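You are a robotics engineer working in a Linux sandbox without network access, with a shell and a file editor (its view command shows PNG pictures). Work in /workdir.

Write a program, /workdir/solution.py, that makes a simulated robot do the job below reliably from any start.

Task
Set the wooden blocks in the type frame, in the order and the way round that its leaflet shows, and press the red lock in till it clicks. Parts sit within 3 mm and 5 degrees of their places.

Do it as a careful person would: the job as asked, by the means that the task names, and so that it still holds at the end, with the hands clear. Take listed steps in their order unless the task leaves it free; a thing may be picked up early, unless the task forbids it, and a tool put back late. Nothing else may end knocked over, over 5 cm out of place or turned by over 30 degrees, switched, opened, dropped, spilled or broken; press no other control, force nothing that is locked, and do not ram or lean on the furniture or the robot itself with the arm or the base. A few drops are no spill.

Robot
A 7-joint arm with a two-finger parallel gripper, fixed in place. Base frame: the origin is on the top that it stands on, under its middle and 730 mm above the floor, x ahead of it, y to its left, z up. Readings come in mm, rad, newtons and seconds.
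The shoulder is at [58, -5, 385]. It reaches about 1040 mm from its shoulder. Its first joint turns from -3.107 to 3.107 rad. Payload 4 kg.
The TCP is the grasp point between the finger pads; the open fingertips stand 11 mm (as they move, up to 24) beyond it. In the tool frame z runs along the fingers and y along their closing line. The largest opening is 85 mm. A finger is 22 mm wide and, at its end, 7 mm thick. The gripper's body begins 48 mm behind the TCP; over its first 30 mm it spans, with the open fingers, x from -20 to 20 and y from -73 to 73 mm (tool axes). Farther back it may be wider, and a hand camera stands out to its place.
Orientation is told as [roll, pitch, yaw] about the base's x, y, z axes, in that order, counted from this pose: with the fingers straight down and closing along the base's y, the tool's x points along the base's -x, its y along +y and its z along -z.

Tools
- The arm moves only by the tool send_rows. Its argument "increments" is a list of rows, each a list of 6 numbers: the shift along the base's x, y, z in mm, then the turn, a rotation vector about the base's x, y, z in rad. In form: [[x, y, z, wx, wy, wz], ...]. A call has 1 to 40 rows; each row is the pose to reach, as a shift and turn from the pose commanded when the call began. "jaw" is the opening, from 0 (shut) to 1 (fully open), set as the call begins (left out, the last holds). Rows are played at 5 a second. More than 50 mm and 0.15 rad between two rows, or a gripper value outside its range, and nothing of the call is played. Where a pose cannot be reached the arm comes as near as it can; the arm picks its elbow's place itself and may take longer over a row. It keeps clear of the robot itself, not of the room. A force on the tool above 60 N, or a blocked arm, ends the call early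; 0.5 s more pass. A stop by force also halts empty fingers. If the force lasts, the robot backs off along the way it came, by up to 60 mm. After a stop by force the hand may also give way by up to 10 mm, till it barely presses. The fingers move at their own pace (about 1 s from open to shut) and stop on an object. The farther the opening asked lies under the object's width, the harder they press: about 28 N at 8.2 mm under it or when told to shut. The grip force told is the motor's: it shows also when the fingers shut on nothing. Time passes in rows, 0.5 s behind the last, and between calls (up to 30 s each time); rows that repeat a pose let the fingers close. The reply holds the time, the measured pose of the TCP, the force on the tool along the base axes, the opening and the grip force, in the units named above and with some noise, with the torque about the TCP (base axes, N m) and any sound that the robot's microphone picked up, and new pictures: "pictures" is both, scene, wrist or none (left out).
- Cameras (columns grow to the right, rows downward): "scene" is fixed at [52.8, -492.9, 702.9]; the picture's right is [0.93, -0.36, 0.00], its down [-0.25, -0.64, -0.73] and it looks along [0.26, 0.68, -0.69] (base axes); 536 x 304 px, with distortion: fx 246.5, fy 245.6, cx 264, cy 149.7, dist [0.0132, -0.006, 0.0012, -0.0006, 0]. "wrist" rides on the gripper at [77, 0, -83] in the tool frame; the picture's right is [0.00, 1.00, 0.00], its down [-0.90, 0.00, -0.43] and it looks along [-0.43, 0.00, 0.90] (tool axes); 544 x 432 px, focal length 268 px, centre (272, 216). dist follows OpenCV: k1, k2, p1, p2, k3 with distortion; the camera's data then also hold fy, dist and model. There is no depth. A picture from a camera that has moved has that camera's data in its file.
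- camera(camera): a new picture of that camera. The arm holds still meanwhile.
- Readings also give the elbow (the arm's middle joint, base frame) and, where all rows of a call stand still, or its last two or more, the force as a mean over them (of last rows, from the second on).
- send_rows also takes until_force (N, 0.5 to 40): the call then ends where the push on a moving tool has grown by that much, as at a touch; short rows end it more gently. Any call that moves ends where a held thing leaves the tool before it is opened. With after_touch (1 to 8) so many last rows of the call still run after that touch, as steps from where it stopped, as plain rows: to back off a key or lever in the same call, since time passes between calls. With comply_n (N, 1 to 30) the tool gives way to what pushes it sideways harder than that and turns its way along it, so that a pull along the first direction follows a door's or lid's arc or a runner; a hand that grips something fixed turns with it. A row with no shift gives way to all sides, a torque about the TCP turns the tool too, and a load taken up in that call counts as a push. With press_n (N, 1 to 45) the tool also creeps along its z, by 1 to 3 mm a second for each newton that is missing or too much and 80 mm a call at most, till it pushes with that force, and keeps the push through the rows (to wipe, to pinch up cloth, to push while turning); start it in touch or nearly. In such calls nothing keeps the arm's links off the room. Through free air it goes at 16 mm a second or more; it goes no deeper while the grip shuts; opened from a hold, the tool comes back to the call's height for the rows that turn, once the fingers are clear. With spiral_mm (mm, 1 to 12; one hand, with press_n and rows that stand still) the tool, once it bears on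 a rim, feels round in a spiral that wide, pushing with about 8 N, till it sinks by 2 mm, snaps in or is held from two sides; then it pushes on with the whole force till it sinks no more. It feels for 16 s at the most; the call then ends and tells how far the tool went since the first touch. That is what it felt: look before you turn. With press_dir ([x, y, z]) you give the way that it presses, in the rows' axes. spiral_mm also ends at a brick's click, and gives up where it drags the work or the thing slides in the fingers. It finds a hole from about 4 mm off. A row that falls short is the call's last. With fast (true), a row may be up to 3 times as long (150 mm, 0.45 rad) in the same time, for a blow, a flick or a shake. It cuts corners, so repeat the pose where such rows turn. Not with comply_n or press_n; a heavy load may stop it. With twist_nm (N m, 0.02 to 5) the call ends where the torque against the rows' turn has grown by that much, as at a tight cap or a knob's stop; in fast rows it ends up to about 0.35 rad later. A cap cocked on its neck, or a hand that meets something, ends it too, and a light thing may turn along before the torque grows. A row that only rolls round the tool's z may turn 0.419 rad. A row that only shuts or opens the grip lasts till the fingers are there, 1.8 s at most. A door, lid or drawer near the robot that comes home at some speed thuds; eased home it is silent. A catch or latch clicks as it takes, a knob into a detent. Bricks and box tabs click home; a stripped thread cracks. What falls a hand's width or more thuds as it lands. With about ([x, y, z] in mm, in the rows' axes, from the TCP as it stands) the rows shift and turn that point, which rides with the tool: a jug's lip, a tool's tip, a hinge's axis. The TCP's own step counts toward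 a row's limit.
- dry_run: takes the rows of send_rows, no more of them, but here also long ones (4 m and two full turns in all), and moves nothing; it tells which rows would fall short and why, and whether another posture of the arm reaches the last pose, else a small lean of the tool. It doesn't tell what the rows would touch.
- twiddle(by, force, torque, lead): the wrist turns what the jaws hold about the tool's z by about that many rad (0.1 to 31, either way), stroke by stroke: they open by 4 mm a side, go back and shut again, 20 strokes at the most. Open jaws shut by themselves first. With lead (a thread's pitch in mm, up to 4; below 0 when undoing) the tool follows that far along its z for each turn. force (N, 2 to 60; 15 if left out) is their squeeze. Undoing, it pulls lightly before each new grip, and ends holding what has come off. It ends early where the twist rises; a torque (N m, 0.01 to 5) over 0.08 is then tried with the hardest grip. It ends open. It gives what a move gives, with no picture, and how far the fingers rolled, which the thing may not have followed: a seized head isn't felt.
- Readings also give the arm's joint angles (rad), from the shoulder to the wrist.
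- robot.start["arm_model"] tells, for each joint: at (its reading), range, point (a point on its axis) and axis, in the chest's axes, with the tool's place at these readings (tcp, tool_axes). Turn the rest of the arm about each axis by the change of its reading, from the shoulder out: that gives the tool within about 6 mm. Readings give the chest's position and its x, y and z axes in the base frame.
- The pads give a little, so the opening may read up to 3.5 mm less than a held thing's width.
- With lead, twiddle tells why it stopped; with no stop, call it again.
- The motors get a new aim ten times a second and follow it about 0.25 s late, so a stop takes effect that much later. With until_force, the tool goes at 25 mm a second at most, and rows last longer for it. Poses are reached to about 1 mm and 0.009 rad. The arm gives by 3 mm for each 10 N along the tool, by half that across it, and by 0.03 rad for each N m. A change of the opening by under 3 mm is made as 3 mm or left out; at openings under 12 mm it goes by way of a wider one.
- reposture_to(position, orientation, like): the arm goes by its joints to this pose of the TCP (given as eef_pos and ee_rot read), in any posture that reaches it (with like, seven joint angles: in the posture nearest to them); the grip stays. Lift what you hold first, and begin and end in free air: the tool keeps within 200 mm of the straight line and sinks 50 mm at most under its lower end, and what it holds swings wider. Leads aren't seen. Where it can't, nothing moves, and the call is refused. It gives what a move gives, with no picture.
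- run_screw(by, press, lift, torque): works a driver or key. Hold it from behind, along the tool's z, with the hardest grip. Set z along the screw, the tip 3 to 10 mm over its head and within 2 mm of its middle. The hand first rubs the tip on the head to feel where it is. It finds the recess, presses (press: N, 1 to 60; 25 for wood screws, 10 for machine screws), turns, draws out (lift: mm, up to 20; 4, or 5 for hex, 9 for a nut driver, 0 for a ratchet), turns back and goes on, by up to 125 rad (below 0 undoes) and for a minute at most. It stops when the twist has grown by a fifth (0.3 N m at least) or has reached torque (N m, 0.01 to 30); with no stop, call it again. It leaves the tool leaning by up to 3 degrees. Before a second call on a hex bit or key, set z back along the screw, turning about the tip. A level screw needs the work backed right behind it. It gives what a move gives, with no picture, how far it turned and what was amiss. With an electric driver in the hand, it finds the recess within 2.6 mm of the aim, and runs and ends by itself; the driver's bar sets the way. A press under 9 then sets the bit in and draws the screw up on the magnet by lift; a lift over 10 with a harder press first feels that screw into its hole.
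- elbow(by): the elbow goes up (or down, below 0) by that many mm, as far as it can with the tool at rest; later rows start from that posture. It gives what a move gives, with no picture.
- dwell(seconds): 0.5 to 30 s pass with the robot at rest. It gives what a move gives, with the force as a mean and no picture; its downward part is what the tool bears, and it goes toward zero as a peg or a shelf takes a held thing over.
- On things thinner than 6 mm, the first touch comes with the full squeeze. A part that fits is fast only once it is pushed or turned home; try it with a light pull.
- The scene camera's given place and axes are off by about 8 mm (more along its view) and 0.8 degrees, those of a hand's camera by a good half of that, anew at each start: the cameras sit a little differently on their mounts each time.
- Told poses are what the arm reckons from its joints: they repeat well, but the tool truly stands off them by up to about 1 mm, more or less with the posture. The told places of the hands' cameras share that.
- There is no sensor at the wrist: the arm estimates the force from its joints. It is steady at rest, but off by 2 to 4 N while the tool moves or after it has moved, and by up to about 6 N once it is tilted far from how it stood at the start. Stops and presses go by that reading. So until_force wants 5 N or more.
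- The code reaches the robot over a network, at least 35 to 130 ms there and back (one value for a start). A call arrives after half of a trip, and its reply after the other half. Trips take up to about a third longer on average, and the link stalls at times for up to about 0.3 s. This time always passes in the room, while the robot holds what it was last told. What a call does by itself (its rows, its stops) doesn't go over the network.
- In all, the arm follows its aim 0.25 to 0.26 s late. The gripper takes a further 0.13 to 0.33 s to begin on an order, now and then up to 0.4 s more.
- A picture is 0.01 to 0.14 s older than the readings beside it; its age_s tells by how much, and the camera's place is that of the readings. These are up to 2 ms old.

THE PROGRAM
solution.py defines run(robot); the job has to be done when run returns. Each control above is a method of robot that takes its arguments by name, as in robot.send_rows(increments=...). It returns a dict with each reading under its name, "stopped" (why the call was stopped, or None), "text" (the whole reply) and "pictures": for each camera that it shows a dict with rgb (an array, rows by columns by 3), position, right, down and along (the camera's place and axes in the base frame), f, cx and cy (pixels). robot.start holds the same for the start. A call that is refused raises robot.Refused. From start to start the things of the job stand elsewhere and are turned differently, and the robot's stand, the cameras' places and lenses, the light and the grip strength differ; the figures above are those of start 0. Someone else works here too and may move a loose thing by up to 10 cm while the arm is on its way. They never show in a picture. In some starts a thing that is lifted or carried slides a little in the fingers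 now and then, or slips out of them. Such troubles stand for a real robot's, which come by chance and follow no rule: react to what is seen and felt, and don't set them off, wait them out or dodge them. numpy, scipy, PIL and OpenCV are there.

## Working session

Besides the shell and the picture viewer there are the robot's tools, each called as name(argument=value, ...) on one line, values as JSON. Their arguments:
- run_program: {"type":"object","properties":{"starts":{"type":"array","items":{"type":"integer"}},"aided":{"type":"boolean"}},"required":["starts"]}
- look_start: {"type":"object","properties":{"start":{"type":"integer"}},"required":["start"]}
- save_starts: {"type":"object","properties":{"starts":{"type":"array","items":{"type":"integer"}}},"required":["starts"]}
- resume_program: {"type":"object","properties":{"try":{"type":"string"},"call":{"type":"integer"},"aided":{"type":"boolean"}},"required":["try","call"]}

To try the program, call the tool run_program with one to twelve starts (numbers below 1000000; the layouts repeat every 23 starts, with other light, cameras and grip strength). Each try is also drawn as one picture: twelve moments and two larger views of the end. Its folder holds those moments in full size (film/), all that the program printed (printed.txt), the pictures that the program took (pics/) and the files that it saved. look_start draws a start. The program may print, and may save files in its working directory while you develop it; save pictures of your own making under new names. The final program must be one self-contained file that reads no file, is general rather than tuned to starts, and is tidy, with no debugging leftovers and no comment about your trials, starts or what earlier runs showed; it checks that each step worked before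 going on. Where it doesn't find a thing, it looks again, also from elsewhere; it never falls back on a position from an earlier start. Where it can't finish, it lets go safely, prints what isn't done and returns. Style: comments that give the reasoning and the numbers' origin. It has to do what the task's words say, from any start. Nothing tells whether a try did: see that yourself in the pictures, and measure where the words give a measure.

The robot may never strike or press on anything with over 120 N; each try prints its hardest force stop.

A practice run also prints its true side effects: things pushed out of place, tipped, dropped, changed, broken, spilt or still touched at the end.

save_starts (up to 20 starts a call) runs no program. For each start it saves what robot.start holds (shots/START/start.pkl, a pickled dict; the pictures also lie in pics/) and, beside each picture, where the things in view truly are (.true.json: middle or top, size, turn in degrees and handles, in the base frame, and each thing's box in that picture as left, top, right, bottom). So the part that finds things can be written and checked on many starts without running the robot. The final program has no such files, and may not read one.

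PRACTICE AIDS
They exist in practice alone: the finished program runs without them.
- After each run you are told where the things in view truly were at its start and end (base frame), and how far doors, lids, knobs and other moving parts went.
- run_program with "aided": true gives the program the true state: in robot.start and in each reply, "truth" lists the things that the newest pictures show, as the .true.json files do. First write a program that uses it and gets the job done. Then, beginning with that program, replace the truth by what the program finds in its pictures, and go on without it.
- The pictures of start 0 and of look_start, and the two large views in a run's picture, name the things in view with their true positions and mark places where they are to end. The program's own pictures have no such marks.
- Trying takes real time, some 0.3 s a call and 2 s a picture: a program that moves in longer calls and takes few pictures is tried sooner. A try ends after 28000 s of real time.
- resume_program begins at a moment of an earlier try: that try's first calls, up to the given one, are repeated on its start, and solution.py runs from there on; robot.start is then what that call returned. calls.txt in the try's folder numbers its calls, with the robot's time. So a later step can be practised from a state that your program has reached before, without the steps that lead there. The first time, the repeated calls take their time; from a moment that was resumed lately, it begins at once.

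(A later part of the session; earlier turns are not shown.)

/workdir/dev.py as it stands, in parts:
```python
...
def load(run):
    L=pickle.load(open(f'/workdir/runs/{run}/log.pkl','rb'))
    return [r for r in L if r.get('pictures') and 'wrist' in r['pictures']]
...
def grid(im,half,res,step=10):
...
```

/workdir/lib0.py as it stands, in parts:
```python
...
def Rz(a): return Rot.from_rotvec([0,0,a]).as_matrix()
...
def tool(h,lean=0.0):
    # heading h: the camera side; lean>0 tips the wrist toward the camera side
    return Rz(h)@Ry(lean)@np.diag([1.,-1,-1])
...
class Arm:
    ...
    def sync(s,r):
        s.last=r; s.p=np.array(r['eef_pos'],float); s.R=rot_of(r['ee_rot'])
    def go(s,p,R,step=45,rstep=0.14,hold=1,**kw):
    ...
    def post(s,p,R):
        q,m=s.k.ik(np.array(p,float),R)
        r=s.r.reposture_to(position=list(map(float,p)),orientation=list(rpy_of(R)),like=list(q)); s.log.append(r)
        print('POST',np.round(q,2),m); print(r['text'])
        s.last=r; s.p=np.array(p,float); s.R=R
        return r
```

```bash
cd /workdir; cat > cal.py <<'EOF'
exec(open('/workdir/dev.py').read())
np.set_printoptions(suppress=True,linewidth=200)
def campose(p): 
    R=np.array([p['right'],p['down'],p['along']]).T
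    return np.array(p['position'],float),Rot.from_matrix(R).as_matrix()
def corr(t,R,m): return t+R@m[:3], R@Rot.from_rotvec(m[3:6]).as_matrix()
F=267.8
def pj(t,R,X,f=F,c=(271.5,215.5)):
    Y=(X-t)@R; return Y[...,:2]/Y[...,2:]*f+c
def fingermask(uv):
    x=np.abs(uv[...,0]-272); y=uv[...,1]
    return ((x>75)&(y>255))|(y>410)|(x>266)|(y<5)
def samp(img,P): return cv2.remap(img,P[...,0].astype(np.float32),P[...,1].astype(np.float32),cv2.INTER_CUBIC)
def search(img,uv,n,reach,sign=None):
    s=np.arange(-reach-1,reach+1.01,0.5)
    tn=np.stack([-n[:,1],n[:,0]],1)
    prof=0
    for o in (-1.5,0,1.5):
        prof=prof+samp(img,uv[:,None]+s[None,:,None]*n[:,None]+o*tn[:,None])/3
    g=prof[:,2:]-prof[:,:-2]
    if sign is not None: g=np.where(sign[:,None]==0,np.abs(g),g*sign[:,None])
    else: g=np.linalg.norm(g,axis=2)
    s=s[1:-1]
    k=np.argmax(g[:,1:-1],1)+1; i=np.arange(len(k))
    a,b,c=g[i,k-1],g[i,k],g[i,k+1]
    ok=(b>=a)&(b>=c)
    return s[k]+0.25*np.clip((a-c)/(a-2*b+c-1e-9),-2,2),b*ok
def rect(a,b,z):
    C=np.array([[-a,-b,z],[a,-b,z],[a,b,z],[-a,b,z]]); return [(C[i],C[(i+1)%4]) for i in range(4)]
OUT=np.array([[0,-1,0],[1,0,0],[0,1,0],[-1,0,0.]])
def model(d):
    il,iw,ol,ow,pl,pw,zr,zp=d
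    P=[];D=[];K=[]
    for kind,(a,b,z) in enumerate([(il,iw,zr),(il,iw,zp),(ol,ow,zr),(ol,ow,zp),(pl,pw,zp),(pl,pw,0)]):
        for j,(p,q) in enumerate(rect(a,b,z)):
            n=40 if j%2==0 else 16
            s=np.linspace(0.1,0.9,n)[:,None]
            P.append(p+(q-p)*s); D.append(np.tile((q-p)/np.linalg.norm(q-p),(n,1))); K+= [(kind,j)]*n
    return np.vstack(P),np.vstack(D),np.array(K)
def gn(res,x,n,sc):
    r=res(x); J=np.array([(res(x+1e-5*e)-r)/1e-5 for e in np.eye(len(x))]).T; dx=np.zeros(len(x))
    for _ in range(10):
        rr=r+J@dx; w=np.ones(len(r)); w[:n]=0.1/(1+(rr[:n]/sc)**2) if _ else 0.1
        dx=-np.linalg.solve(J.T@(J*w[:,None]),J.T@(w*r))
    return x+dx,(r+J@dx)[:n]
def geom(t,R,fr,d):
    P,D,K=model(d); Rf=Rz(fr[2]); tf=np.r_[fr[:2],0]; W=P@Rf.T+tf
    uv=pj(t,R,W); dd=pj(t,R,W+D@Rf.T)-uv; dd/=np.linalg.norm(dd,axis=1)[:,None]; n=np.stack([-dd[:,1],dd[:,0]],1)
    c=(t-tf)@Rf
    nrm=OUT[K[:,1]]*np.where(K[:,0]<2,-1,1)[:,None]
    n*=np.sign(np.sum((pj(t,R,W+nrm@Rf.T)-uv)*n,1))[:,None]
    front=np.sum((c-P)*nrm,1)>0
    P2=P.copy(); P2[:,2]=np.array([d[7],d[6],d[7],d[6],0,d[7]])[K[:,0]]
    wid=np.abs(np.sum((pj(t,R,P2@Rf.T+tf)-uv)*n,1))
    ok=np.where(front,wid>3.5,K[:,0]%2==0)&~fingermask(uv)&((W-t)@R[:,2]>20)
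    ok&=~((K[:,0]>=4)&(K[:,1]%2==0)&~front)
    sign=np.where(K[:,0]%2==1,1,np.where(front,-1,1)); sign[(K[:,0]==4)&~front]=0
    return W,uv,n,ok,sign,K,front
def run(runname,idx,fr0,d0):
    L=load(runname); V=[(campose(L[i]['pictures']['wrist']),cv2.cvtColor(L[i]['pictures']['wrist']['rgb'],cv2.COLOR_RGB2GRAY).astype(np.float32)) for i in idx]
    x=np.r_[np.zeros(6),fr0,d0,np.zeros(6*len(V))]
    def unpack(x): return x[:6],x[6:9],x[9:17],x[17:].reshape(-1,6)
    def pose(x,k):
        m,fr,d,e=unpack(x); (t,R),_=V[k]
        t,R=corr(*corr(t,R,e[k]),m); return t,R
    for it,reach in enumerate([3,3,3,3,2,2,2,1.5,1.5,1.5]):
        m,fr,d,e=unpack(x); obs=[]
        for k,(_,img) in enumerate(V):
            t,R=pose(x,k); f2=fr.copy()
            if it<3:
                W,uv,n,ok,sign,K,front=geom(t,R,fr,d); ok&=K[:,0]<3
                G=cv2.GaussianBlur(np.log(img+10),(0,0),1.0)
                sh=np.array([(a,b,c) for a in np.arange(-12,12.1,1) for b in np.arange(-12,12.1,1) for c in np.arange(-.03,.031,.01)])
                Q=W[ok]-np.r_[fr[:2],0]; X=W[ok][None]+np.c_[sh[:,:2],0*sh[:,0]][:,None]+sh[:,2,None,None]*np.cross([0,0,1],Q)[None]
                U=pj(t,R,X); g=np.clip((samp(G,U+n[ok])-samp(G,U-n[ok]))*sign[ok],-.2,.2)
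                f2=fr+sh[np.argmax(g.sum(1))]
            W,uv,n,ok,sign,K,front=geom(t,R,f2,d)
            if it<3: ok&=K[:,0]<3
            i=np.where(ok)[0]
            s,g=search(img,uv[i],n[i],reach,sign[i]); good=g>5
            i=i[good]; obs.append((i,uv[i]+s[good,None]*n[i],n[i]))
        def res(x):
            m,fr,d,e=unpack(x); P,_,_=model(d); W=P@Rz(fr[2]).T+np.r_[fr[:2],0]; r=[]
            for k,o in enumerate(obs):
                r.append(np.sum((pj(*pose(x,k),W[o[0]])-o[1])*o[2],1))
            return np.concatenate(r+[(e/[.5,.5,.5,.001,.001,.001]).ravel()*0.3,m/[5,5,5,.01,.01,.01]*.3,(d-d0)*(10 if it<3 else 0.01)])
        x,rr=gn(res,x,len(res(x))-6*len(V)-14,max(0.3,reach/5))
        m,fr,d,e=unpack(x); print(it,np.round(m,4),np.round(fr,3),np.round(d,2),np.median(np.abs(rr)))
    print(np.round(e[:,:3].std(0),2),np.round(e[:,3:].std(0),4))
    return x,[pose(x,k) for k in range(len(V))]
if __name__=='__main__':
    idx=list(range(0,23))+[25,26,27,28]
    x,poses=run('004_start1',idx,np.array([333,101,np.radians(45)]),np.array([131,26,143,38,163,43,14,4.]))
    pickle.dump((x,dict(zip(idx,poses))),open('tmp/cal1.pkl','wb'))
EOF
time python3 cal.py
```

```text
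0 [ 3.7429 -3.8882  0.7438 -0.0057  0.0024  0.0058] [334.812 102.36    0.782] [131.02  26.07 142.95  37.96 163.    43.    13.93   4.07] 0.2446604688198959
1 [ 5.0315 -3.7508  0.9051 -0.0044  0.0011  0.0044] [335.929 101.339   0.784] [131.02  26.05 142.95  37.94 163.    43.    13.92   4.08] 0.23430977014512777
2 [ 5.1104 -3.5248  1.7083 -0.0077  0.0012  0.0045] [335.434 101.267   0.784] [131.03  26.05 142.96  37.9  163.    43.    13.93   4.08] 0.25090277635474223
3 [ 5.0163 -3.4444  3.6371 -0.0061  0.0008  0.0049] [336.046 101.845   0.783] [129.9   25.72 141.49  37.31 163.51  40.76  14.12   4.87] 0.17677368036473484
4 [ 4.7662 -2.7818  2.1098 -0.0024  0.0017  0.0037] [336.61  102.241   0.784] [129.61  25.67 141.2   37.32 163.5   39.21  15.44   6.21] 0.13904261760296094
5 [ 4.7319 -2.5106  1.6838 -0.002   0.0019  0.003 ] [336.691 102.287   0.785] [129.59  25.66 141.17  37.32 163.47  38.33  15.92   6.7 ] 0.12010742759159446
6 [ 4.7345 -2.5197  1.7284 -0.002   0.0019  0.003 ] [336.688 102.288   0.785] [129.6   25.66 141.18  37.32 163.47  38.29  15.87   6.64] 0.12130476090774708
7 [ 4.7372 -2.4732  1.749  -0.0018  0.0019  0.003 ] [336.693 102.289   0.785] [129.58  25.65 141.16  37.32 163.47  38.25  15.87   6.67] 0.11549526957925904
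8 [ 4.735  -2.4746  1.7548 -0.0018  0.0019  0.003 ] [336.694 102.29    0.785] [129.58  25.65 141.16  37.32 163.47  38.26  15.86   6.66] 0.11614914880879257
9 [ 4.7369 -2.4727  1.7548 -0.0018  0.0019  0.003 ] [336.693 102.289   0.785] [129.58  25.65 141.16  37.32 163.47  38.26  15.86   6.66] 0.11626215098682306
[0.13 0.18 0.24] [0.0002 0.0001 0.0001]
real	0m7.428s
user	0m8.974s
sys	0m0.420s
```

```bash
cd /workdir; cat > cal2.py <<'EOF'
from cal import *
x,poses=pickle.load(open('tmp/cal1.pkl','rb'))
L=load('004_start1'); m=x[:6]
for i in range(len(L)):
    if i not in poses: poses[i]=corr(*campose(L[i]['pictures']['wrist']),m)
T={t['name']:t for t in L[-1]['truth']}
def boxedges(w,l,h,n=10):
    P=[];D=[];N=[]
    H=np.array([w/2,l/2,h/2])
    for a in range(3):
        b,c=(a+1)%3,(a+2)%3
        for sb in (-1,1):
            for sc in (-1,1):
                for s in np.linspace(-.8,.8,n):
                    p=np.zeros(3); p[a]=s; p[b]=sb; p[c]=sc; P.append(p*H+[0,0,h/2]); D.append(np.eye(3)[a]); N.append([np.eye(3)[b]*sb,np.eye(3)[c]*sc])
    return np.array(P),np.array(D),np.array(N)
out={}
for name,t in T.items():
    if 'block' not in name and 'lock' not in name: continue
    y=np.array([*t['centre'][:2],np.radians(t['yaw']),t['size'][0],50,21.,0])
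    for reach in (3,2,2,1.5,1.5):
        P,D,N=boxedges(*y[3:6]); Rb=Rz(y[2]); tb=np.r_[y[:2],y[6]]; obs=[]
        for k,(tc,R) in poses.items():
            if np.linalg.norm(tc-tb)>340: continue
            img=L[k]['pictures']['wrist']['rgb'].astype(np.float32)
            W=P@Rb.T+tb; uv=pj(tc,R,W); dd=pj(tc,R,W+D@Rb.T)-uv; dd/=np.linalg.norm(dd,axis=1)[:,None]; n=np.stack([-dd[:,1],dd[:,0]],1)
            c=(tc-tb)@Rb-P; c/=np.linalg.norm(c,axis=1)[:,None]; f=np.einsum('nij,nj->ni',N,c)
            ok=(f.max(1)>0.2)&((f.min(1)<0)|(f.min(1)>0.2))&~fingermask(uv)&((W-tc)@R[:,2]>20)
            i=np.where(ok)[0]
            if len(i)<5: continue
            s,g=search(img,uv[i],n[i],reach); good=g>8; i=i[good]
            obs.append((k,i,uv[i]+s[good,None]*n[i],n[i]))
        def res(y):
            W=boxedges(*y[3:6])[0]@Rz(y[2]).T+np.r_[y[:2],y[6]]
            return np.concatenate([np.sum((pj(*poses[k],W[i])-u)*n,1) for k,i,u,n in obs])
        y,rr=gn(res,y,len(res(y)),0.3)
    print(name,t['centre'],t['yaw'],np.round(y[:2],2),round(np.degrees(y[2]),1),np.round(y[3:],2),len(obs),np.median(abs(rr)).round(2))
    out[name]=y
pickle.dump((out,poses),open('tmp/cal2.pkl','wb'))
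def rect2(k,c,th,z,half,res):
    u=np.array([np.cos(th),np.sin(th),0]); v=np.array([-u[1],u[0],0])
    a=np.arange(-half[0],half[0]+1e-6,res); b=np.arange(half[1],-half[1]-1e-6,-res)
    X=np.array([c[0],c[1],z])+a[None,:,None]*u+b[:,None,None]*v
    return samp(L[k]['pictures']['wrist']['rgb'],pj(*poses[k],X))[:,:,::-1].copy()
ims=[]
for name,y in out.items():
    best=None
    for k,(tc,R) in poses.items():
        W=boxedges(*y[3:6])[0]@Rz(y[2]).T+np.r_[y[:2],0]
        if fingermask(pj(tc,R,W)).any() or ((W-tc)@R[:,2]<20).any(): continue
        d=tc-np.r_[y[:2],22]; sc=np.linalg.norm(d)*(np.linalg.norm(d)/d[2])**3
        if best is None or sc<best[0]: best=(sc,k)
    print(name,best)
    ims.append(grid(rect2(best[1],y,y[2],y[5]+y[6]+(2 if 'block' in name else 0),(25,30),1/8),(25,30),1/8,5))
cv2.imwrite('tmp/a.png',np.vstack([np.hstack(ims[:4]),np.hstack(ims[4:])]))
EOF
python3 cal2.py
```

```text
drop block [390.0, 298.0, 12.0] -31.0 [391.12 297.6 ] -31.6 [26.81 49.69 19.96 -1.19] 10 0.19
letter t block [460.0, 83.0, 12.0] -42.0 [461.43  82.39] -41.6 [30.71 49.73 20.27 -1.67] 15 0.17
letter n block [462.0, -28.0, 12.0] -131.0 [463.   -28.61] -130.5 [39.69 49.98 19.68 -1.1 ] 7 0.31
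letter i block [173.0, -25.0, 12.0] 20.0 [173.64 -25.23] 19.6 [18.65 49.35 20.1  -1.6 ] 5 0.17
letter r block [354.0, -3.0, 12.0] -61.0 [354.82  -3.87] -60.9 [36.87 49.85 20.33 -1.48] 11 0.19
letter p block [236.0, -176.0, 12.0] -96.0 [ 236.14 -177.32] -96.1 [33.81 49.56 20.67 -2.2 ] 2 0.07
leaf block [567.0, 137.0, 12.0] -3.0 [569.06 136.23] -3.1 [44.14 49.96 20.95 -2.42] 10 0.24
red lock [285.0, -60.0, 10.0] 49.0 [285.29 -60.26] 48.9 [23.38 49.65 20.05 -1.57] 4 0.2
drop block (np.float64(218.4893101969514), 17)
letter t block (np.float64(222.3744853086686), 22)
letter n block (np.float64(152.0832450215595), 25)
letter i block (np.float64(835.7225558016215), 2)
letter r block (np.float64(344.2844051700543), 28)
letter p block (np.float64(1033.791852923846), 28)
leaf block (np.float64(164.02688652608524), 24)
red lock (np.float64(204.31320991887785), 27)
```

View /workdir/tmp/a.png

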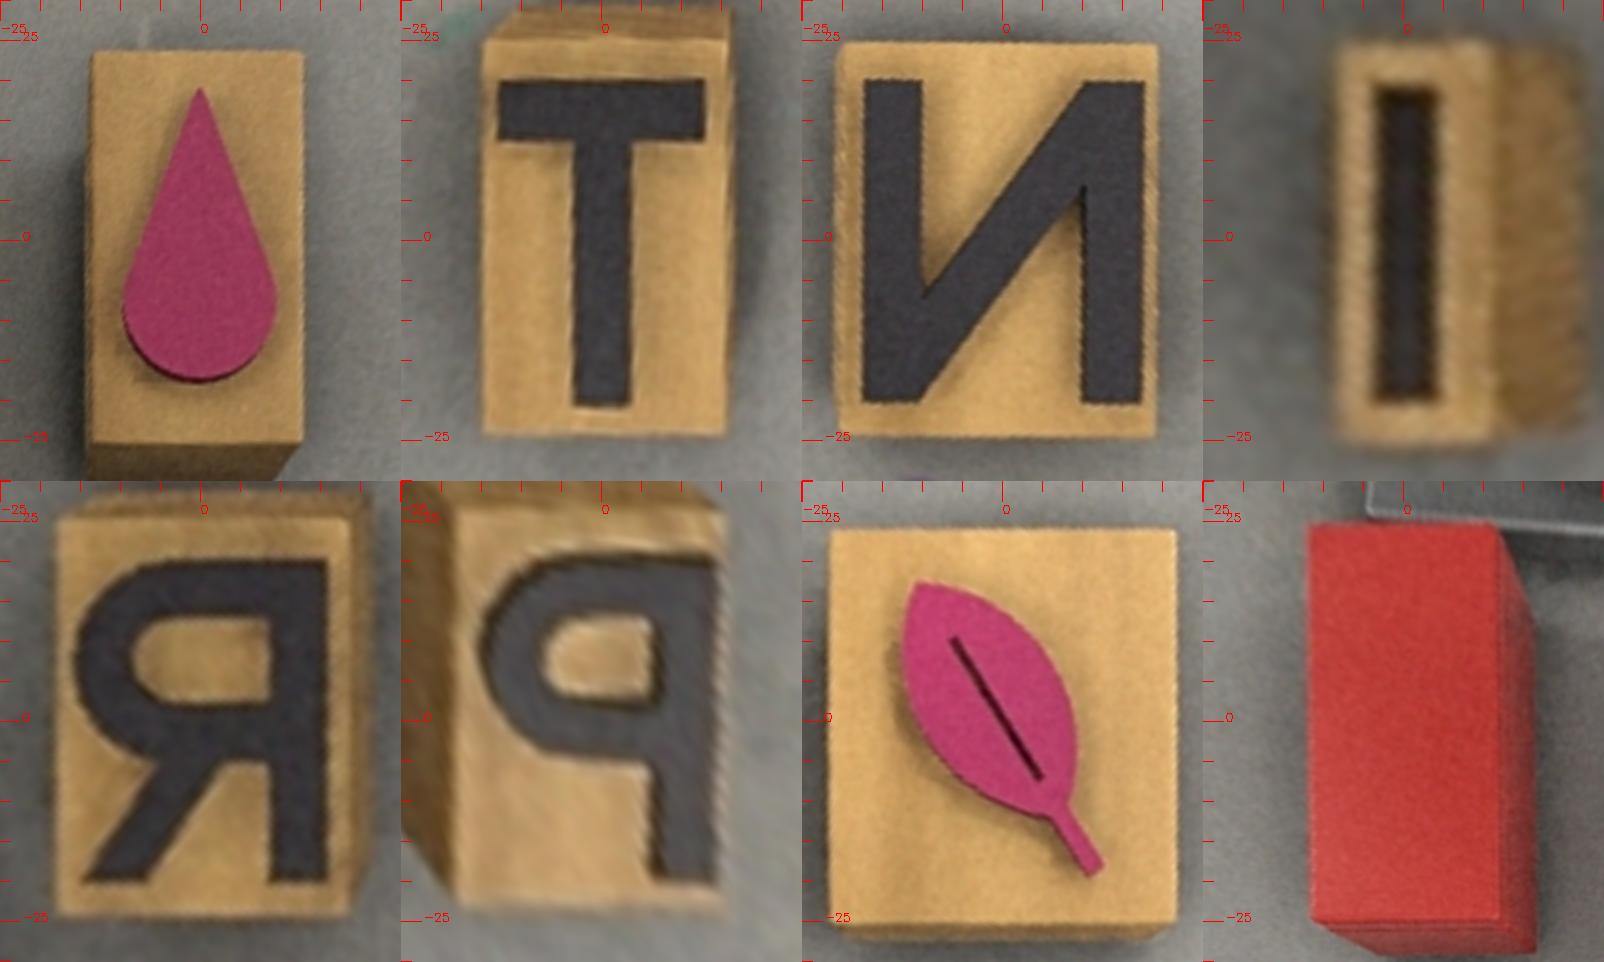

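```bash
cd /workdir; cat > cal3.py <<'EOF'
from cal import *
out,poses=pickle.load(open('tmp/cal2.pkl','rb'))
def ray(k,uv,s=1.5):
    t,R=poses[k]; uv=(np.array(uv)+.5)/s-.5
    d=R@np.r_[(uv-[271.5,215.5])/F,1]; return t,d/np.linalg.norm(d)
def tri(*obs):
    A=np.zeros((3,3));b=np.zeros(3)
    for k,uv in obs:
        t,d=ray(k,uv); M=np.eye(3)-np.outer(d,d); A+=M; b+=M@t
    return np.linalg.solve(A,b).round(1)
def onz(k,uv,z):
    t,d=ray(k,uv); return (t+d*(z-t[2])/d[2]).round(1)
print('plate +y bottom',tri((0,(212,330)),(28,(255,397))),'top',tri((0,(196,346)),(28,(252,422))))
print('plate -y bottom',tri((0,(432,490)),(28,(605,353)),(2,(789,323))),'top',tri((0,(432,512)),(28,(610,382))))
print('foot',[onz(28,p,0) for p in ((400,345),(440,328),(480,325),(520,335),(545,355))])
print('foot2',[onz(2,p,0) for p in ((605,420),(630,385),(670,368),(715,367))])
print('leaflet bottom',onz(0,(168,0),0),onz(0,(222,340),0),onz(28,(303,370),0),onz(28,(0,266),0))
print('tray',onz(2,(72,380),20),onz(2,(38,150),20))
print('bench edge',onz(2,(0,10),0),onz(2,(815,72),0))
L=load('004_start1')
x,_=pickle.load(open('tmp/cal1.pkl','rb')); fr=x[6:9]
def rect2(k,c,th,z,half,res):
    u=np.array([np.cos(th),np.sin(th),0]); v=np.array([-u[1],u[0],0])
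    a=np.arange(-half[0],half[0]+1e-6,res); b=np.arange(half[1],-half[1]-1e-6,-res)
    X=np.array([c[0],c[1],z])+a[None,:,None]*u+b[:,None,None]*v
    return samp(L[k]['pictures']['wrist']['rgb'],pj(*poses[k],X))[:,:,::-1].copy()
c=fr[:2]+117*np.array([np.cos(fr[2]),np.sin(fr[2])])
ims=[grid(rect2(k,c,fr[2],18.5,(20,20),1/8),(20,20),1/8,5) for k in (11,12,13,14,15,16,17,22,25,10)]
cv2.imwrite('tmp/a.png',np.vstack([np.hstack(ims[:5]),np.hstack(ims[5:])]))
EOF
python3 cal3.py
cat lib0.py > solution.py; cat >> solution.py <<'EOF'
def run(robot):
    a=Arm(robot)
    th=0.785; u=np.array([np.cos(th),np.sin(th),0]); v=np.array([-u[1],u[0],0]); c=np.array([336.7,102.3,0.])
    a.go(a.p+[0,-60,60],a.R)
    a.post(c+[40,0,380],tool(th,0))
    s=c+u*60+v*90
    R=tool(th+np.pi/2*0,0)
    s=c+u*260+v*40
    for jaw in (1,0.8,0.6,0.4,0.2,0):
        a.go(s+[0,0,40],R,jaw=jaw,hold=6,pictures='wrist')
        a.go(s+[0,0,0],R,step=2,until_force=6,hold=0); a.sync(a.last)
        r=robot.dwell(seconds=1); print('  rest',r['eef_pos'],r['force'],r['mean force'],r['width'])
        a.go(s+[0,0,40],R)
    for off in (u*60,u*60+v*31.5,u*60-v*31.5):
        s=c+off; R=tool(th,0)
        a.go(s+[0,0,60],R,jaw=0,hold=3,pictures='wrist')
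        a.go(s+[0,0,20],R,step=2,until_force=6,hold=0); a.sync(a.last)
        r=robot.dwell(seconds=1); print('  rest',r['eef_pos'],r['force'],r['mean force'],r['width'])
        a.go(s+[0,0,60],R)
    pickle.dump(a.log,open('log.pkl','wb'))
EOF
```

```text
plate +y bottom [124.6 213.1  72. ] top [116.  214.   96.8]
plate -y bottom [ 120.1 -133.8   67.5] top [ 120.1 -131.4  101.1]
foot [array([91. , 66.7,  0. ]), array([110.6,  16.2,   0. ]), array([105.7, -27.9,   0. ]), array([ 78.2, -71. ,   0. ]), array([  32.8, -100.2,    0. ])]
foot2 [array([99.3, 48.5,  0. ]), array([117. ,   2.3,   0. ]), array([104.6, -43.1,   0. ]), array([ 72.1, -82.1,   0. ])]
leaflet bottom [330.3 430.8   0. ] [ 65.7 196.8   0. ] [ 69.1 197.9   0. ] [291.3 406.6   0. ]
tray [531.9 454.4  20. ] [694.8 292.1  20. ]
bench edge [802.4 231.    0. ] [ 269.5 -306.     0. ]
```

View /workdir/tmp/a.png

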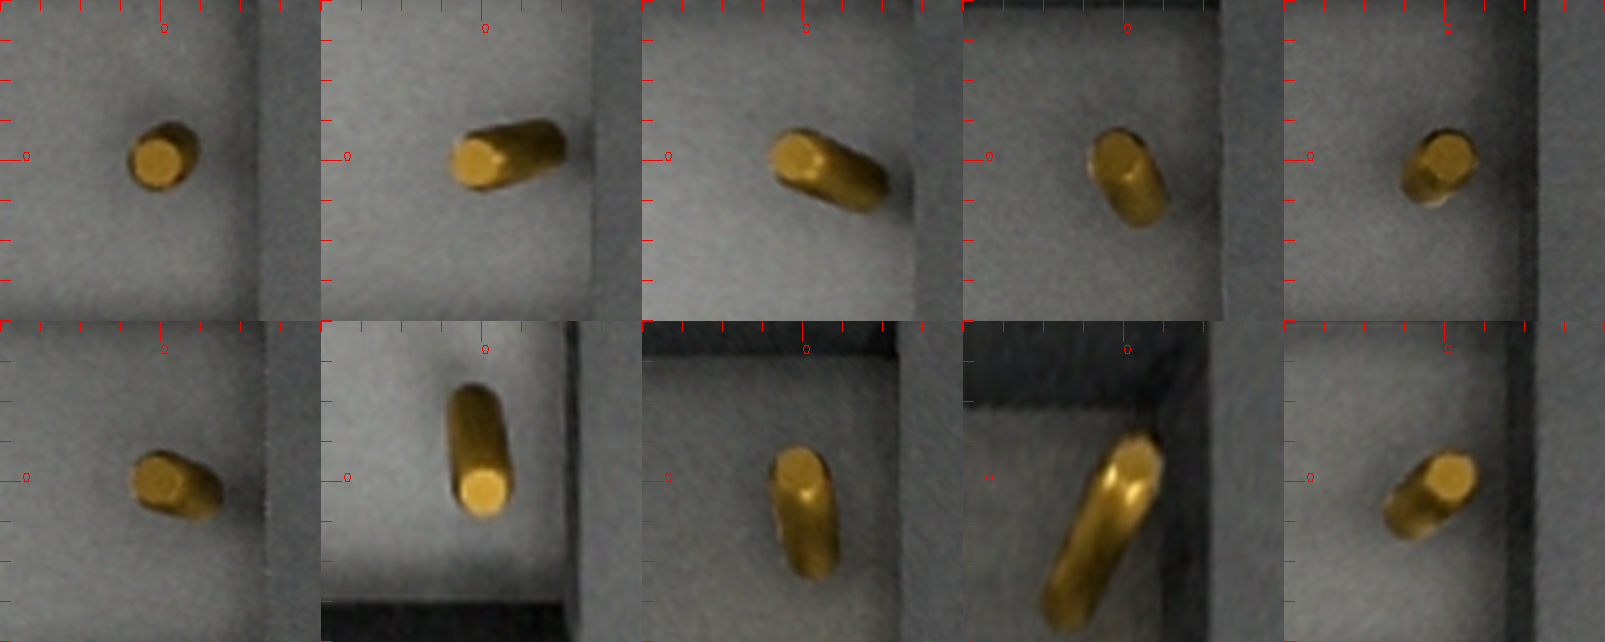

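run_program(starts=[1], aided=true)

```text
start 1: the program ran to its end; ended at 80 s after 38 calls; force stops 0; side effects: none; picture: runs/005_start1/film.png
truly, at the start (base frame, mm): drop block middle [390.0, 298.0, 12.0], turned -31.0 degrees; letter t block middle [460.0, 83.0, 12.0], turned -42.0 degrees; letter n block middle [462.0, -28.0, 12.0], turned -131.0 degrees; letter i block middle [173.0, -25.0, 12.0], turned 20.0 degrees; letter r block middle [354.0, -3.0, 12.0], turned -61.0 degrees; letter p block middle [236.0, -176.0, 12.0], turned -96.0 degrees; leaf block middle [567.0, 137.0, 12.0], turned -3.0 degrees; red lock middle [285.0, -60.0, 10.0], turned 49.0 degrees; scrap tray middle [651.0, 417.0, 13.0], turned 45.0 degrees; type leaflet middle [163.0, 408.0, 133.0], turned 41.0 degrees
truly, at the end (base frame, mm): drop block middle [390.0, 298.0, 12.0], turned -31.0 degrees; letter t block middle [460.0, 83.0, 12.0], turned -42.0 degrees; letter n block middle [462.0, -28.0, 12.0], turned -131.0 degrees; letter i block middle [173.0, -25.0, 12.0], turned 20.0 degrees; letter r block middle [354.0, -3.0, 12.0], turned -61.0 degrees; letter p block middle [236.0, -176.0, 12.0], turned -96.0 degrees; leaf block middle [567.0, 137.0, 12.0], turned -3.0 degrees; red lock middle [285.0, -60.0, 10.0], turned 49.0 degrees; type leaflet middle [163.0, 408.0, 133.0], turned 41.0 degrees; scrap tray middle [651.0, 417.0, 13.0], turned 45.0 degrees
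0.021, 2.189, 0.096, 0.159, 0.271] ik [0.42 0.79 0.   2.19 0.   0.16 0.36] F [0.8, 1.0, -1.8] w 0.0 30.2 stop None ["joints allow a turn about the tool's z of: [4.712, -4.014]"]
GO [356.9 167.   60. ] err [ 0.6 -0.2  0.1] [ 0.     -0.0014  0.0026] q [0.501, 0.791, -0.01, 2.218, 0.063, 0.131, 0.218] ik [0.51 0.79 0.   2.22 0.   0.13 0.28] F [1.1, -1.1, 0.1] w 0.0 29.8 stop None ["joints allow a turn about the tool's z of: [4.712, -4.014]"]
GO [356.9 167.   20. ] err [ 0.9  0.1 22.1] [ 0.     -0.0014  0.0026] q [0.504, 0.843, -0.005, 2.213, 0.063, 0.084, 0.216] ik [0.51 0.91 0.   2.2  0.01 0.03 0.27] F [1.2, 0.2, 1.6] w 0.0 29.7 stop stopped in row 12: the force on the tool changed by as much as was asked; the commanded pose now lies on the row's line, as far along as the tool got ["joints allow a turn about the tool's z of: [4.712, -4.189]", "stopped in row 12: the force on the tool changed by as much as was asked; the commanded pose now lies on the row's line, as far along as the tool got"]
  rest [357.7, 167.0, 42.1] [1.1, 0.1, 1.1] [1.19, 0.19, 1.23] 0.0
GO [356.9 167.   60. ] err [ 0.  -0.2  0.1] [ 0.     -0.0014  0.0026] q [0.501, 0.791, -0.01, 2.222, 0.063, 0.129, 0.216] ik [0.51 0.79 0.   2.22 0.   0.13 0.28] F [-0.6, 0.1, -0.6] w 0.0 30.3 stop None ["joints allow a turn about the tool's z of: [4.712, -4.014]"]
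GO [401.4 122.4  60. ] err [-0.9 -0.2  0. ] [ 0.     -0.0014  0.0026] q [0.316, 0.801, -0.033, 2.15, 0.131, 0.19, 0.318] ik [0.34 0.8  0.   2.15 0.   0.19 0.44] F [-0.2, 0.5, 0.1] w 0.0 29.6 stop None ["joints allow a turn about the tool's z of: [4.712, -3.84]"]
GO [401.4 122.4  20. ] err [-0.3  0.3 21.9] [ 0.     -0.0014  0.0026] q [0.325, 0.852, -0.024, 2.145, 0.133, 0.147, 0.314] ik [0.34 0.91 0.   2.13 0.   0.1  0.44] F [0.2, -0.1, 2.6] w 0.0 30.4 stop stopped in row 11: the force on the tool changed by as much as was asked; the commanded pose now lies on the row's line, as far along as the tool got ["joints allow a turn about the tool's z of: [4.712, -3.84]", "stopped in row 11: the force on the tool changed by as much as was asked; the commanded pose now lies on the row's line, as far along as the tool got"]
  rest [401.0, 122.6, 41.9] [-0.1, -0.2, 2.2] [0.07, -0.09, 2.2] 0.0
GO [401.4 122.4  60. ] err [-0.3 -0.5  0.3] [-0.0042  0.0014 -0.0044] q [0.319, 0.801, -0.031, 2.145, 0.129, 0.201, 0.312] ik [0.34 0.8  0.   2.15 0.   0.19 0.44] F [1.9, -0.6, -1.6] w 0.0 30.3 stop None ["joints allow a turn about the tool's z of: [4.712, -3.84]"]
```

```bash
cd /workdir; grep -E "rest|stopped in" runs/005_start1/printed.txt | cut -c1-200; python3 - <<'EOF'
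exec(open('/workdir/dev.py').read())
L=load('005_start1')
ims=[r['pictures']['wrist']['rgb'][:,:,::-1].copy() for r in L[:6]]
print([r['width'] for r in L])
cv2.imwrite('tmp/a.png',np.vstack([np.hstack(ims[:3]),np.hstack(ims[3:])]))
EOF
```

```text
GO [492.3 314.4   0. ] err [ 0.5 -0.2 11. ] [-0.0021  0.0021  0.0036] q [0.623, 1.07, -0.005, 1.513, 0.01, 0.56, 0.154] ik [0.63 1.09 0.   1.51 0.   0.54 0.16] F [-0.5, -1.2, 2.1] w 85.3 0.5 stop stop
  rest [492.8, 314.2, 11.0] [-0.3, -1.1, 1.9] [-0.37, -1.16, 1.9] 85.3
GO [492.3 314.4   0. ] err [-0.8 -0.1 16.8] [ 0.0035 -0.0035 -0.0064] q [0.623, 1.054, -0.007, 1.529, 0.01, 0.553, 0.145] ik [0.63 1.09 0.   1.51 0.   0.54 0.16] F [0.5, -0.1, 2.6] w 68.4 0.4 stop sto
  rest [491.7, 314.3, 16.9] [0.6, -0.1, 2.3] [0.56, -0.08, 2.25] 68.4
GO [492.3 314.4   0. ] err [ 0.5  0.5 20.9] [-0.0014  0.0014  0.0016] q [0.621, 1.051, -0.009, 1.517, 0.016, 0.578, 0.148] ik [0.63 1.09 0.   1.51 0.   0.54 0.16] F [-0.1, -2.5, 1.7] w 51.3 0.0 stop s
  rest [492.8, 314.9, 20.9] [0.1, -2.6, 1.5] [0.05, -2.55, 1.64] 51.3
GO [492.3 314.4   0. ] err [-0.  -0.5 23.1] [-0.0014  0.0014  0.0016] q [0.62, 1.044, -0.01, 1.522, 0.017, 0.578, 0.148] ik [0.63 1.09 0.   1.51 0.   0.54 0.16] F [1.7, -1.7, 1.4] w 34.5 0.1 stop stop
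  rest [492.4, 314.0, 23.1] [1.8, -1.5, 1.5] [1.67, -1.61, 1.52] 34.5
GO [492.3 314.4   0. ] err [ 0.1  0.  24.3] [-0.0014 -0.0014  0.0026] q [0.621, 1.042, -0.01, 1.524, 0.019, 0.576, 0.145] ik [0.63 1.09 0.   1.51 0.   0.54 0.16] F [0.5, -1.4, 0.0] w 17.1 0.0 stop sto
  rest [492.5, 314.5, 24.3] [0.6, -1.2, -0.3] [0.59, -1.37, -0.27] 17.1
GO [492.3 314.4   0. ] err [ 0.1  0.4 23.9] [-0.     -0.0028 -0.0064] q [0.621, 1.042, -0.01, 1.524, 0.017, 0.574, 0.138] ik [0.63 1.09 0.   1.51 0.   0.54 0.16] F [-1.5, -0.4, 0.9] w 0.0 30.5 stop st
  rest [492.4, 314.8, 23.9] [-1.5, -0.3, 0.8] [-1.38, -0.37, 0.81] 0.0
GO [379.1 144.7  20. ] err [-0.9 -0.1 11.9] [0.0064 0.0035 0.0016] q [0.401, 0.876, -0.021, 2.18, 0.098, 0.089, 0.276] ik [0.42 0.91 0.   2.17 0.   0.06 0.36] F [1.0, -2.0, 0.9] w 0.0 30.5 stop stoppe
  rest [378.1, 144.5, 31.9] [1.0, -2.0, 0.5] [1.07, -1.99, 0.47] 0.0
GO [356.9 167.   20. ] err [ 0.9  0.1 22.1] [ 0.     -0.0014  0.0026] q [0.504, 0.843, -0.005, 2.213, 0.063, 0.084, 0.216] ik [0.51 0.91 0.   2.2  0.01 0.03 0.27] F [1.2, 0.2, 1.6] w 0.0 29.7 stop sto
  rest [357.7, 167.0, 42.1] [1.1, 0.1, 1.1] [1.19, 0.19, 1.23] 0.0
GO [401.4 122.4  20. ] err [-0.3  0.3 21.9] [ 0.     -0.0014  0.0026] q [0.325, 0.852, -0.024, 2.145, 0.133, 0.147, 0.314] ik [0.34 0.91 0.   2.13 0.   0.1  0.44] F [0.2, -0.1, 2.6] w 0.0 30.4 stop st
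  rest [401.0, 122.6, 41.9] [-0.1, -0.2, 2.2] [0.07, -0.09, 2.2] 0.0
[85.3, 68.4, 51.3, 34.5, 17.1, 0.0, 0.0, 0.0, 0.0]
```

View /workdir/tmp/a.png

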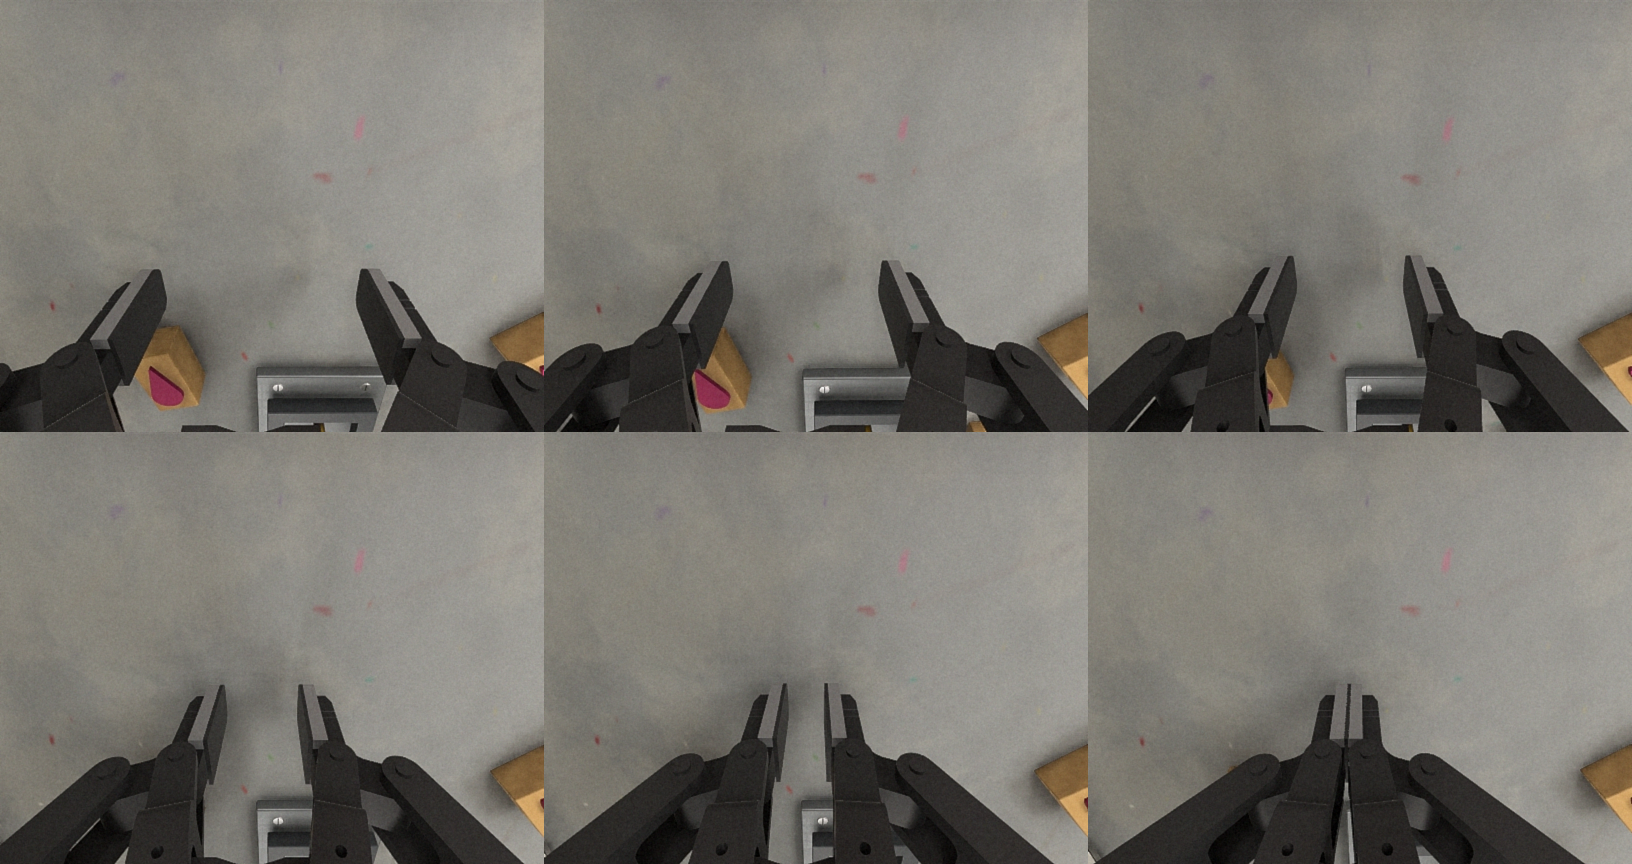

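```bash
cd /workdir; python3 - <<'EOF'
exec(open('/workdir/dev.py').read())
for s in range(12):
    st=pickle.load(open(f'/workdir/shots/{s}/start.pkl','rb')); print(s,st['joint angles'],st['ee_rot'])
EOF
cat lib0.py > solution.py; cat >> solution.py <<'EOF'
def run(robot):
    a=Arm(robot)
    th=0.785; u=np.array([np.cos(th),np.sin(th),0]); v=np.array([-u[1],u[0],0]); c=np.array([336.7-1.1,102.3+0.4,0.])
    a.go(a.p+[0,-60,60],a.R)
    a.post(c+[40,0,380],tool(th,0))
    R=tool(th,0); s=c+u*40+[0,0,100]
    a.go(s,R)
    print('ZERO')
    for i in range(5): a.go(s,R)
    print('SMALL y')
    for i in range(10): a.go(s+[0,0.2*i,0],R)
    print('SMALL rot')
    for i in range(8): a.go(s,tool(th+0.002*i))
    print('DOWN')
    for i in range(8): a.go(s-[0,0,3*i],R)
    print('HOLD')
    for i in range(4): a.go(s-[0,0,10*i],R,hold=8)
    print('PICK')
    b=np.array([460.3,82.8,0]); h=np.radians(-41.6)
    a.go(b+[0,0,90],tool(h),jaw=0.75,pictures='wrist')
    a.go(b+[0,0,33],tool(h),step=15,pictures='wrist')
    a.go(b+[0,0,33],tool(h),jaw=0,hold=0)
    a.go(b+[0,0,80],tool(h),step=15,pictures='wrist')
    s=c+u*20
    a.go(s+[0,0,80],R,step=25,pictures='wrist')
    a.go(s+[0,0,56],R,step=10,pictures='wrist')
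    a.go(s+[0,0,39],R,step=1,until_force=6,pictures='wrist',hold=0); a.sync(a.last)
    a.go(a.p-u*10,R,step=1,until_force=6,pictures='wrist',hold=0); a.sync(a.last)
    a.go(a.p,R,jaw=0.7,hold=0,pictures='wrist')
    a.go(a.p+[0,0,50],R,pictures='both')
    pickle.dump(a.log,open('log.pkl','wb'))
EOF
```

```text
0 [-0.321, 0.321, 0.374, 1.862, -0.14, 0.986, -2.388] [0.002, 0.0, 0.0]
1 [0.536, 0.581, -0.155, 1.325, 0.091, 1.241, 2.447] [0.0, 0.0, 0.0]
2 [-1.26, 0.539, 0.176, 1.562, -0.105, 1.051, -1.679] [0.002, 0.0, -0.002]
3 [1.52, 0.422, -0.089, 1.58, 0.04, 1.14, 1.524] [0.0, 0.0, 0.0]
4 [0.112, 0.545, -0.593, 1.408, 0.307, 1.281, 2.416] [0.0, 0.0, 0.002]
5 [0.871, 0.377, -0.152, 1.843, 0.07, 0.927, 2.091] [0.0, 0.0, 0.002]
6 [0.873, 0.552, -0.152, 1.51, 0.091, 1.086, 2.098] [0.0, 0.0, 0.0]
7 [-0.332, 0.501, 0.377, 1.398, -0.185, 1.278, -2.421] [0.0, 0.0, 0.002]
8 [0.229, 0.569, -0.447, 1.597, 0.274, 1.037, 2.388] [0.002, -0.002, -0.002]
9 [0.843, 0.559, -0.185, 1.433, 0.106, 1.161, 2.1] [0.0, 0.0, 0.001]
10 [1.028, 0.328, -0.105, 1.78, 0.038, 1.035, 1.995] [0.0, 0.0, 0.0]
11 [0.695, 0.885, 1.456, 1.56, -0.881, 1.489, -2.347] [0.0, 0.0, 0.002]
```

run_program(starts=[1], aided=true)

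```text
start 1: the program ran to its end; ended at 71 s after 48 calls; force stops 0; side effects: none; picture: runs/006_start1/film.png
truly, at the start (base frame, mm): drop block middle [390.0, 298.0, 12.0], turned -31.0 degrees; letter t block middle [460.0, 83.0, 12.0], turned -42.0 degrees; letter n block middle [462.0, -28.0, 12.0], turned -131.0 degrees; letter i block middle [173.0, -25.0, 12.0], turned 20.0 degrees; letter r block middle [354.0, -3.0, 12.0], turned -61.0 degrees; letter p block middle [236.0, -176.0, 12.0], turned -96.0 degrees; leaf block middle [567.0, 137.0, 12.0], turned -3.0 degrees; red lock middle [285.0, -60.0, 10.0], turned 49.0 degrees; scrap tray middle [651.0, 417.0, 13.0], turned 45.0 degrees; type leaflet middle [163.0, 408.0, 133.0], turned 41.0 degrees
truly, at the end (base frame, mm): drop block middle [390.0, 298.0, 12.0], turned -31.0 degrees; letter t block middle [551.0, 52.0, 12.0], turned -41.0 degrees; letter n block middle [462.0, -28.0, 12.0], turned -131.0 degrees; letter i block middle [173.0, -25.0, 12.0], turned 20.0 degrees; letter r block middle [354.0, -3.0, 12.0], turned -61.0 degrees; letter p block middle [236.0, -176.0, 12.0], turned -96.0 degrees; leaf block middle [567.0, 137.0, 12.0], turned -3.0 degrees; red lock middle [285.0, -60.0, 10.0], turned 49.0 degrees; type leaflet middle [163.0, 408.0, 133.0], turned 41.0 degrees; scrap tray middle [651.0, 417.0, 13.0], turned 45.0 degrees
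.0 stop None ["joints allow a turn about the tool's z of: [3.316, -5.061]"]
GO [460.3  82.8  33. ] err [0.  0.2 0.2] [-0.0022  0.002   0.0015] q [0.36, 0.906, 0.223, 1.99, -0.597, 0.312, -0.37] ik [ 0.2   0.9   0.    1.99  0.    0.26 -0.93] F [-0.3, -1.5, 0.0] w 64.4 0.1 stop None ["joints allow a turn about the tool's z of: [3.316, -5.061]"]
GO [460.3  82.8  33. ] err [-0.1  0.3  0.3] [-0.0022  0.002   0.0015] q [0.36, 0.906, 0.223, 1.991, -0.597, 0.311, -0.368] ik [ 0.2   0.9   0.    1.99  0.    0.26 -0.93] F [-0.2, -1.7, 0.1] w 0.0 33.4 stop None ["joints allow a turn about the tool's z of: [3.316, -5.061]"]
GO [460.3  82.8  80. ] err [-0.3 -0.1  0.1] [-0.0022  0.002   0.0015] q [0.417, 0.798, 0.309, 2.002, -0.548, 0.424, -0.414] ik [ 0.2   0.78  0.    1.99  0.    0.36 -0.93] F [0.3, -1.5, -1.8] w 0.0 33.9 stop None ["joints allow a turn about the tool's z of: [3.316, -5.061]"]
GO [349.7 116.8  80. ] err [-0.  -0.1  0.7] [-0.0014 -0.0014 -0.0014] q [0.379, 0.716, -0.003, 2.311, 0.038, 0.113, 0.365] ik [0.38 0.72 0.   2.31 0.   0.11 0.4 ] F [1.4, -1.1, 0.9] w 0.0 32.5 stop None ["joints allow a turn about the tool's z of: [4.887, -4.014]"]
GO [349.7 116.8  56. ] err [ 0.2 -0.   0.1] [-0.0028  0.     -0.0034] q [0.38, 0.794, 0.0, 2.307, 0.038, 0.04, 0.363] ik [0.38 0.79 0.   2.31 0.01 0.04 0.4 ] F [0.1, -0.5, 0.6] w 0.0 32.3 stop None ["joints allow a turn about the tool's z of: [4.887, -4.014]"]
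GO [349.7 116.8  39. ] err [-0.  -0.1  0. ] [-0.0014 -0.0014 -0.0034] q [0.382, 0.85, 0.003, 2.304, 0.04, -0.01, 0.361] ik [ 0.38  0.85  0.    2.3   0.01 -0.01  0.4 ] F [1.5, 0.8, 0.0] w 0.0 32.3 stop None ["joints allow a turn about the tool's z of: [4.887, -5.585]"]
GO [342.6 109.6  39. ] err [-0.3  0.5 -0.2] [-0.0014 -0.0014  0.0056] q [0.374, 0.85, 0.005, 2.334, 0.049, -0.044, 0.372] ik [ 0.37  0.85  0.    2.33  0.01 -0.04  0.41] F [2.3, 0.1, -0.7] w 0.0 32.8 stop None ["joints allow a turn about the tool's z of: [4.887, -4.189]"]
GO [342.3 110.1  38.8] err [ 0.9 -0.2 -0.4] [ 0.0035  0.0035 -0.0034] q [0.358, 0.85, -0.003, 2.328, 0.051, -0.035, 0.372] ik [ 0.37  0.85  0.    2.33  0.01 -0.04  0.41] F [1.1, -1.0, -0.1] w 60.0 0.5 stop None ["joints allow a turn about the tool's z of: [4.887, -4.189]"]
GO [342.3 110.1  88.8] err [0.3 0.4 0.9] [ 0.0042  0.0028 -0.0034] q [0.349, 0.684, -0.017, 2.337, 0.052, 0.122, 0.368] ik [0.37 0.69 0.   2.34 0.   0.12 0.42] F [0.4, -0.4, -0.8] w 60.0 0.1 stop None ["joints allow a turn about the tool's z of: [4.887, -4.014]"]
```

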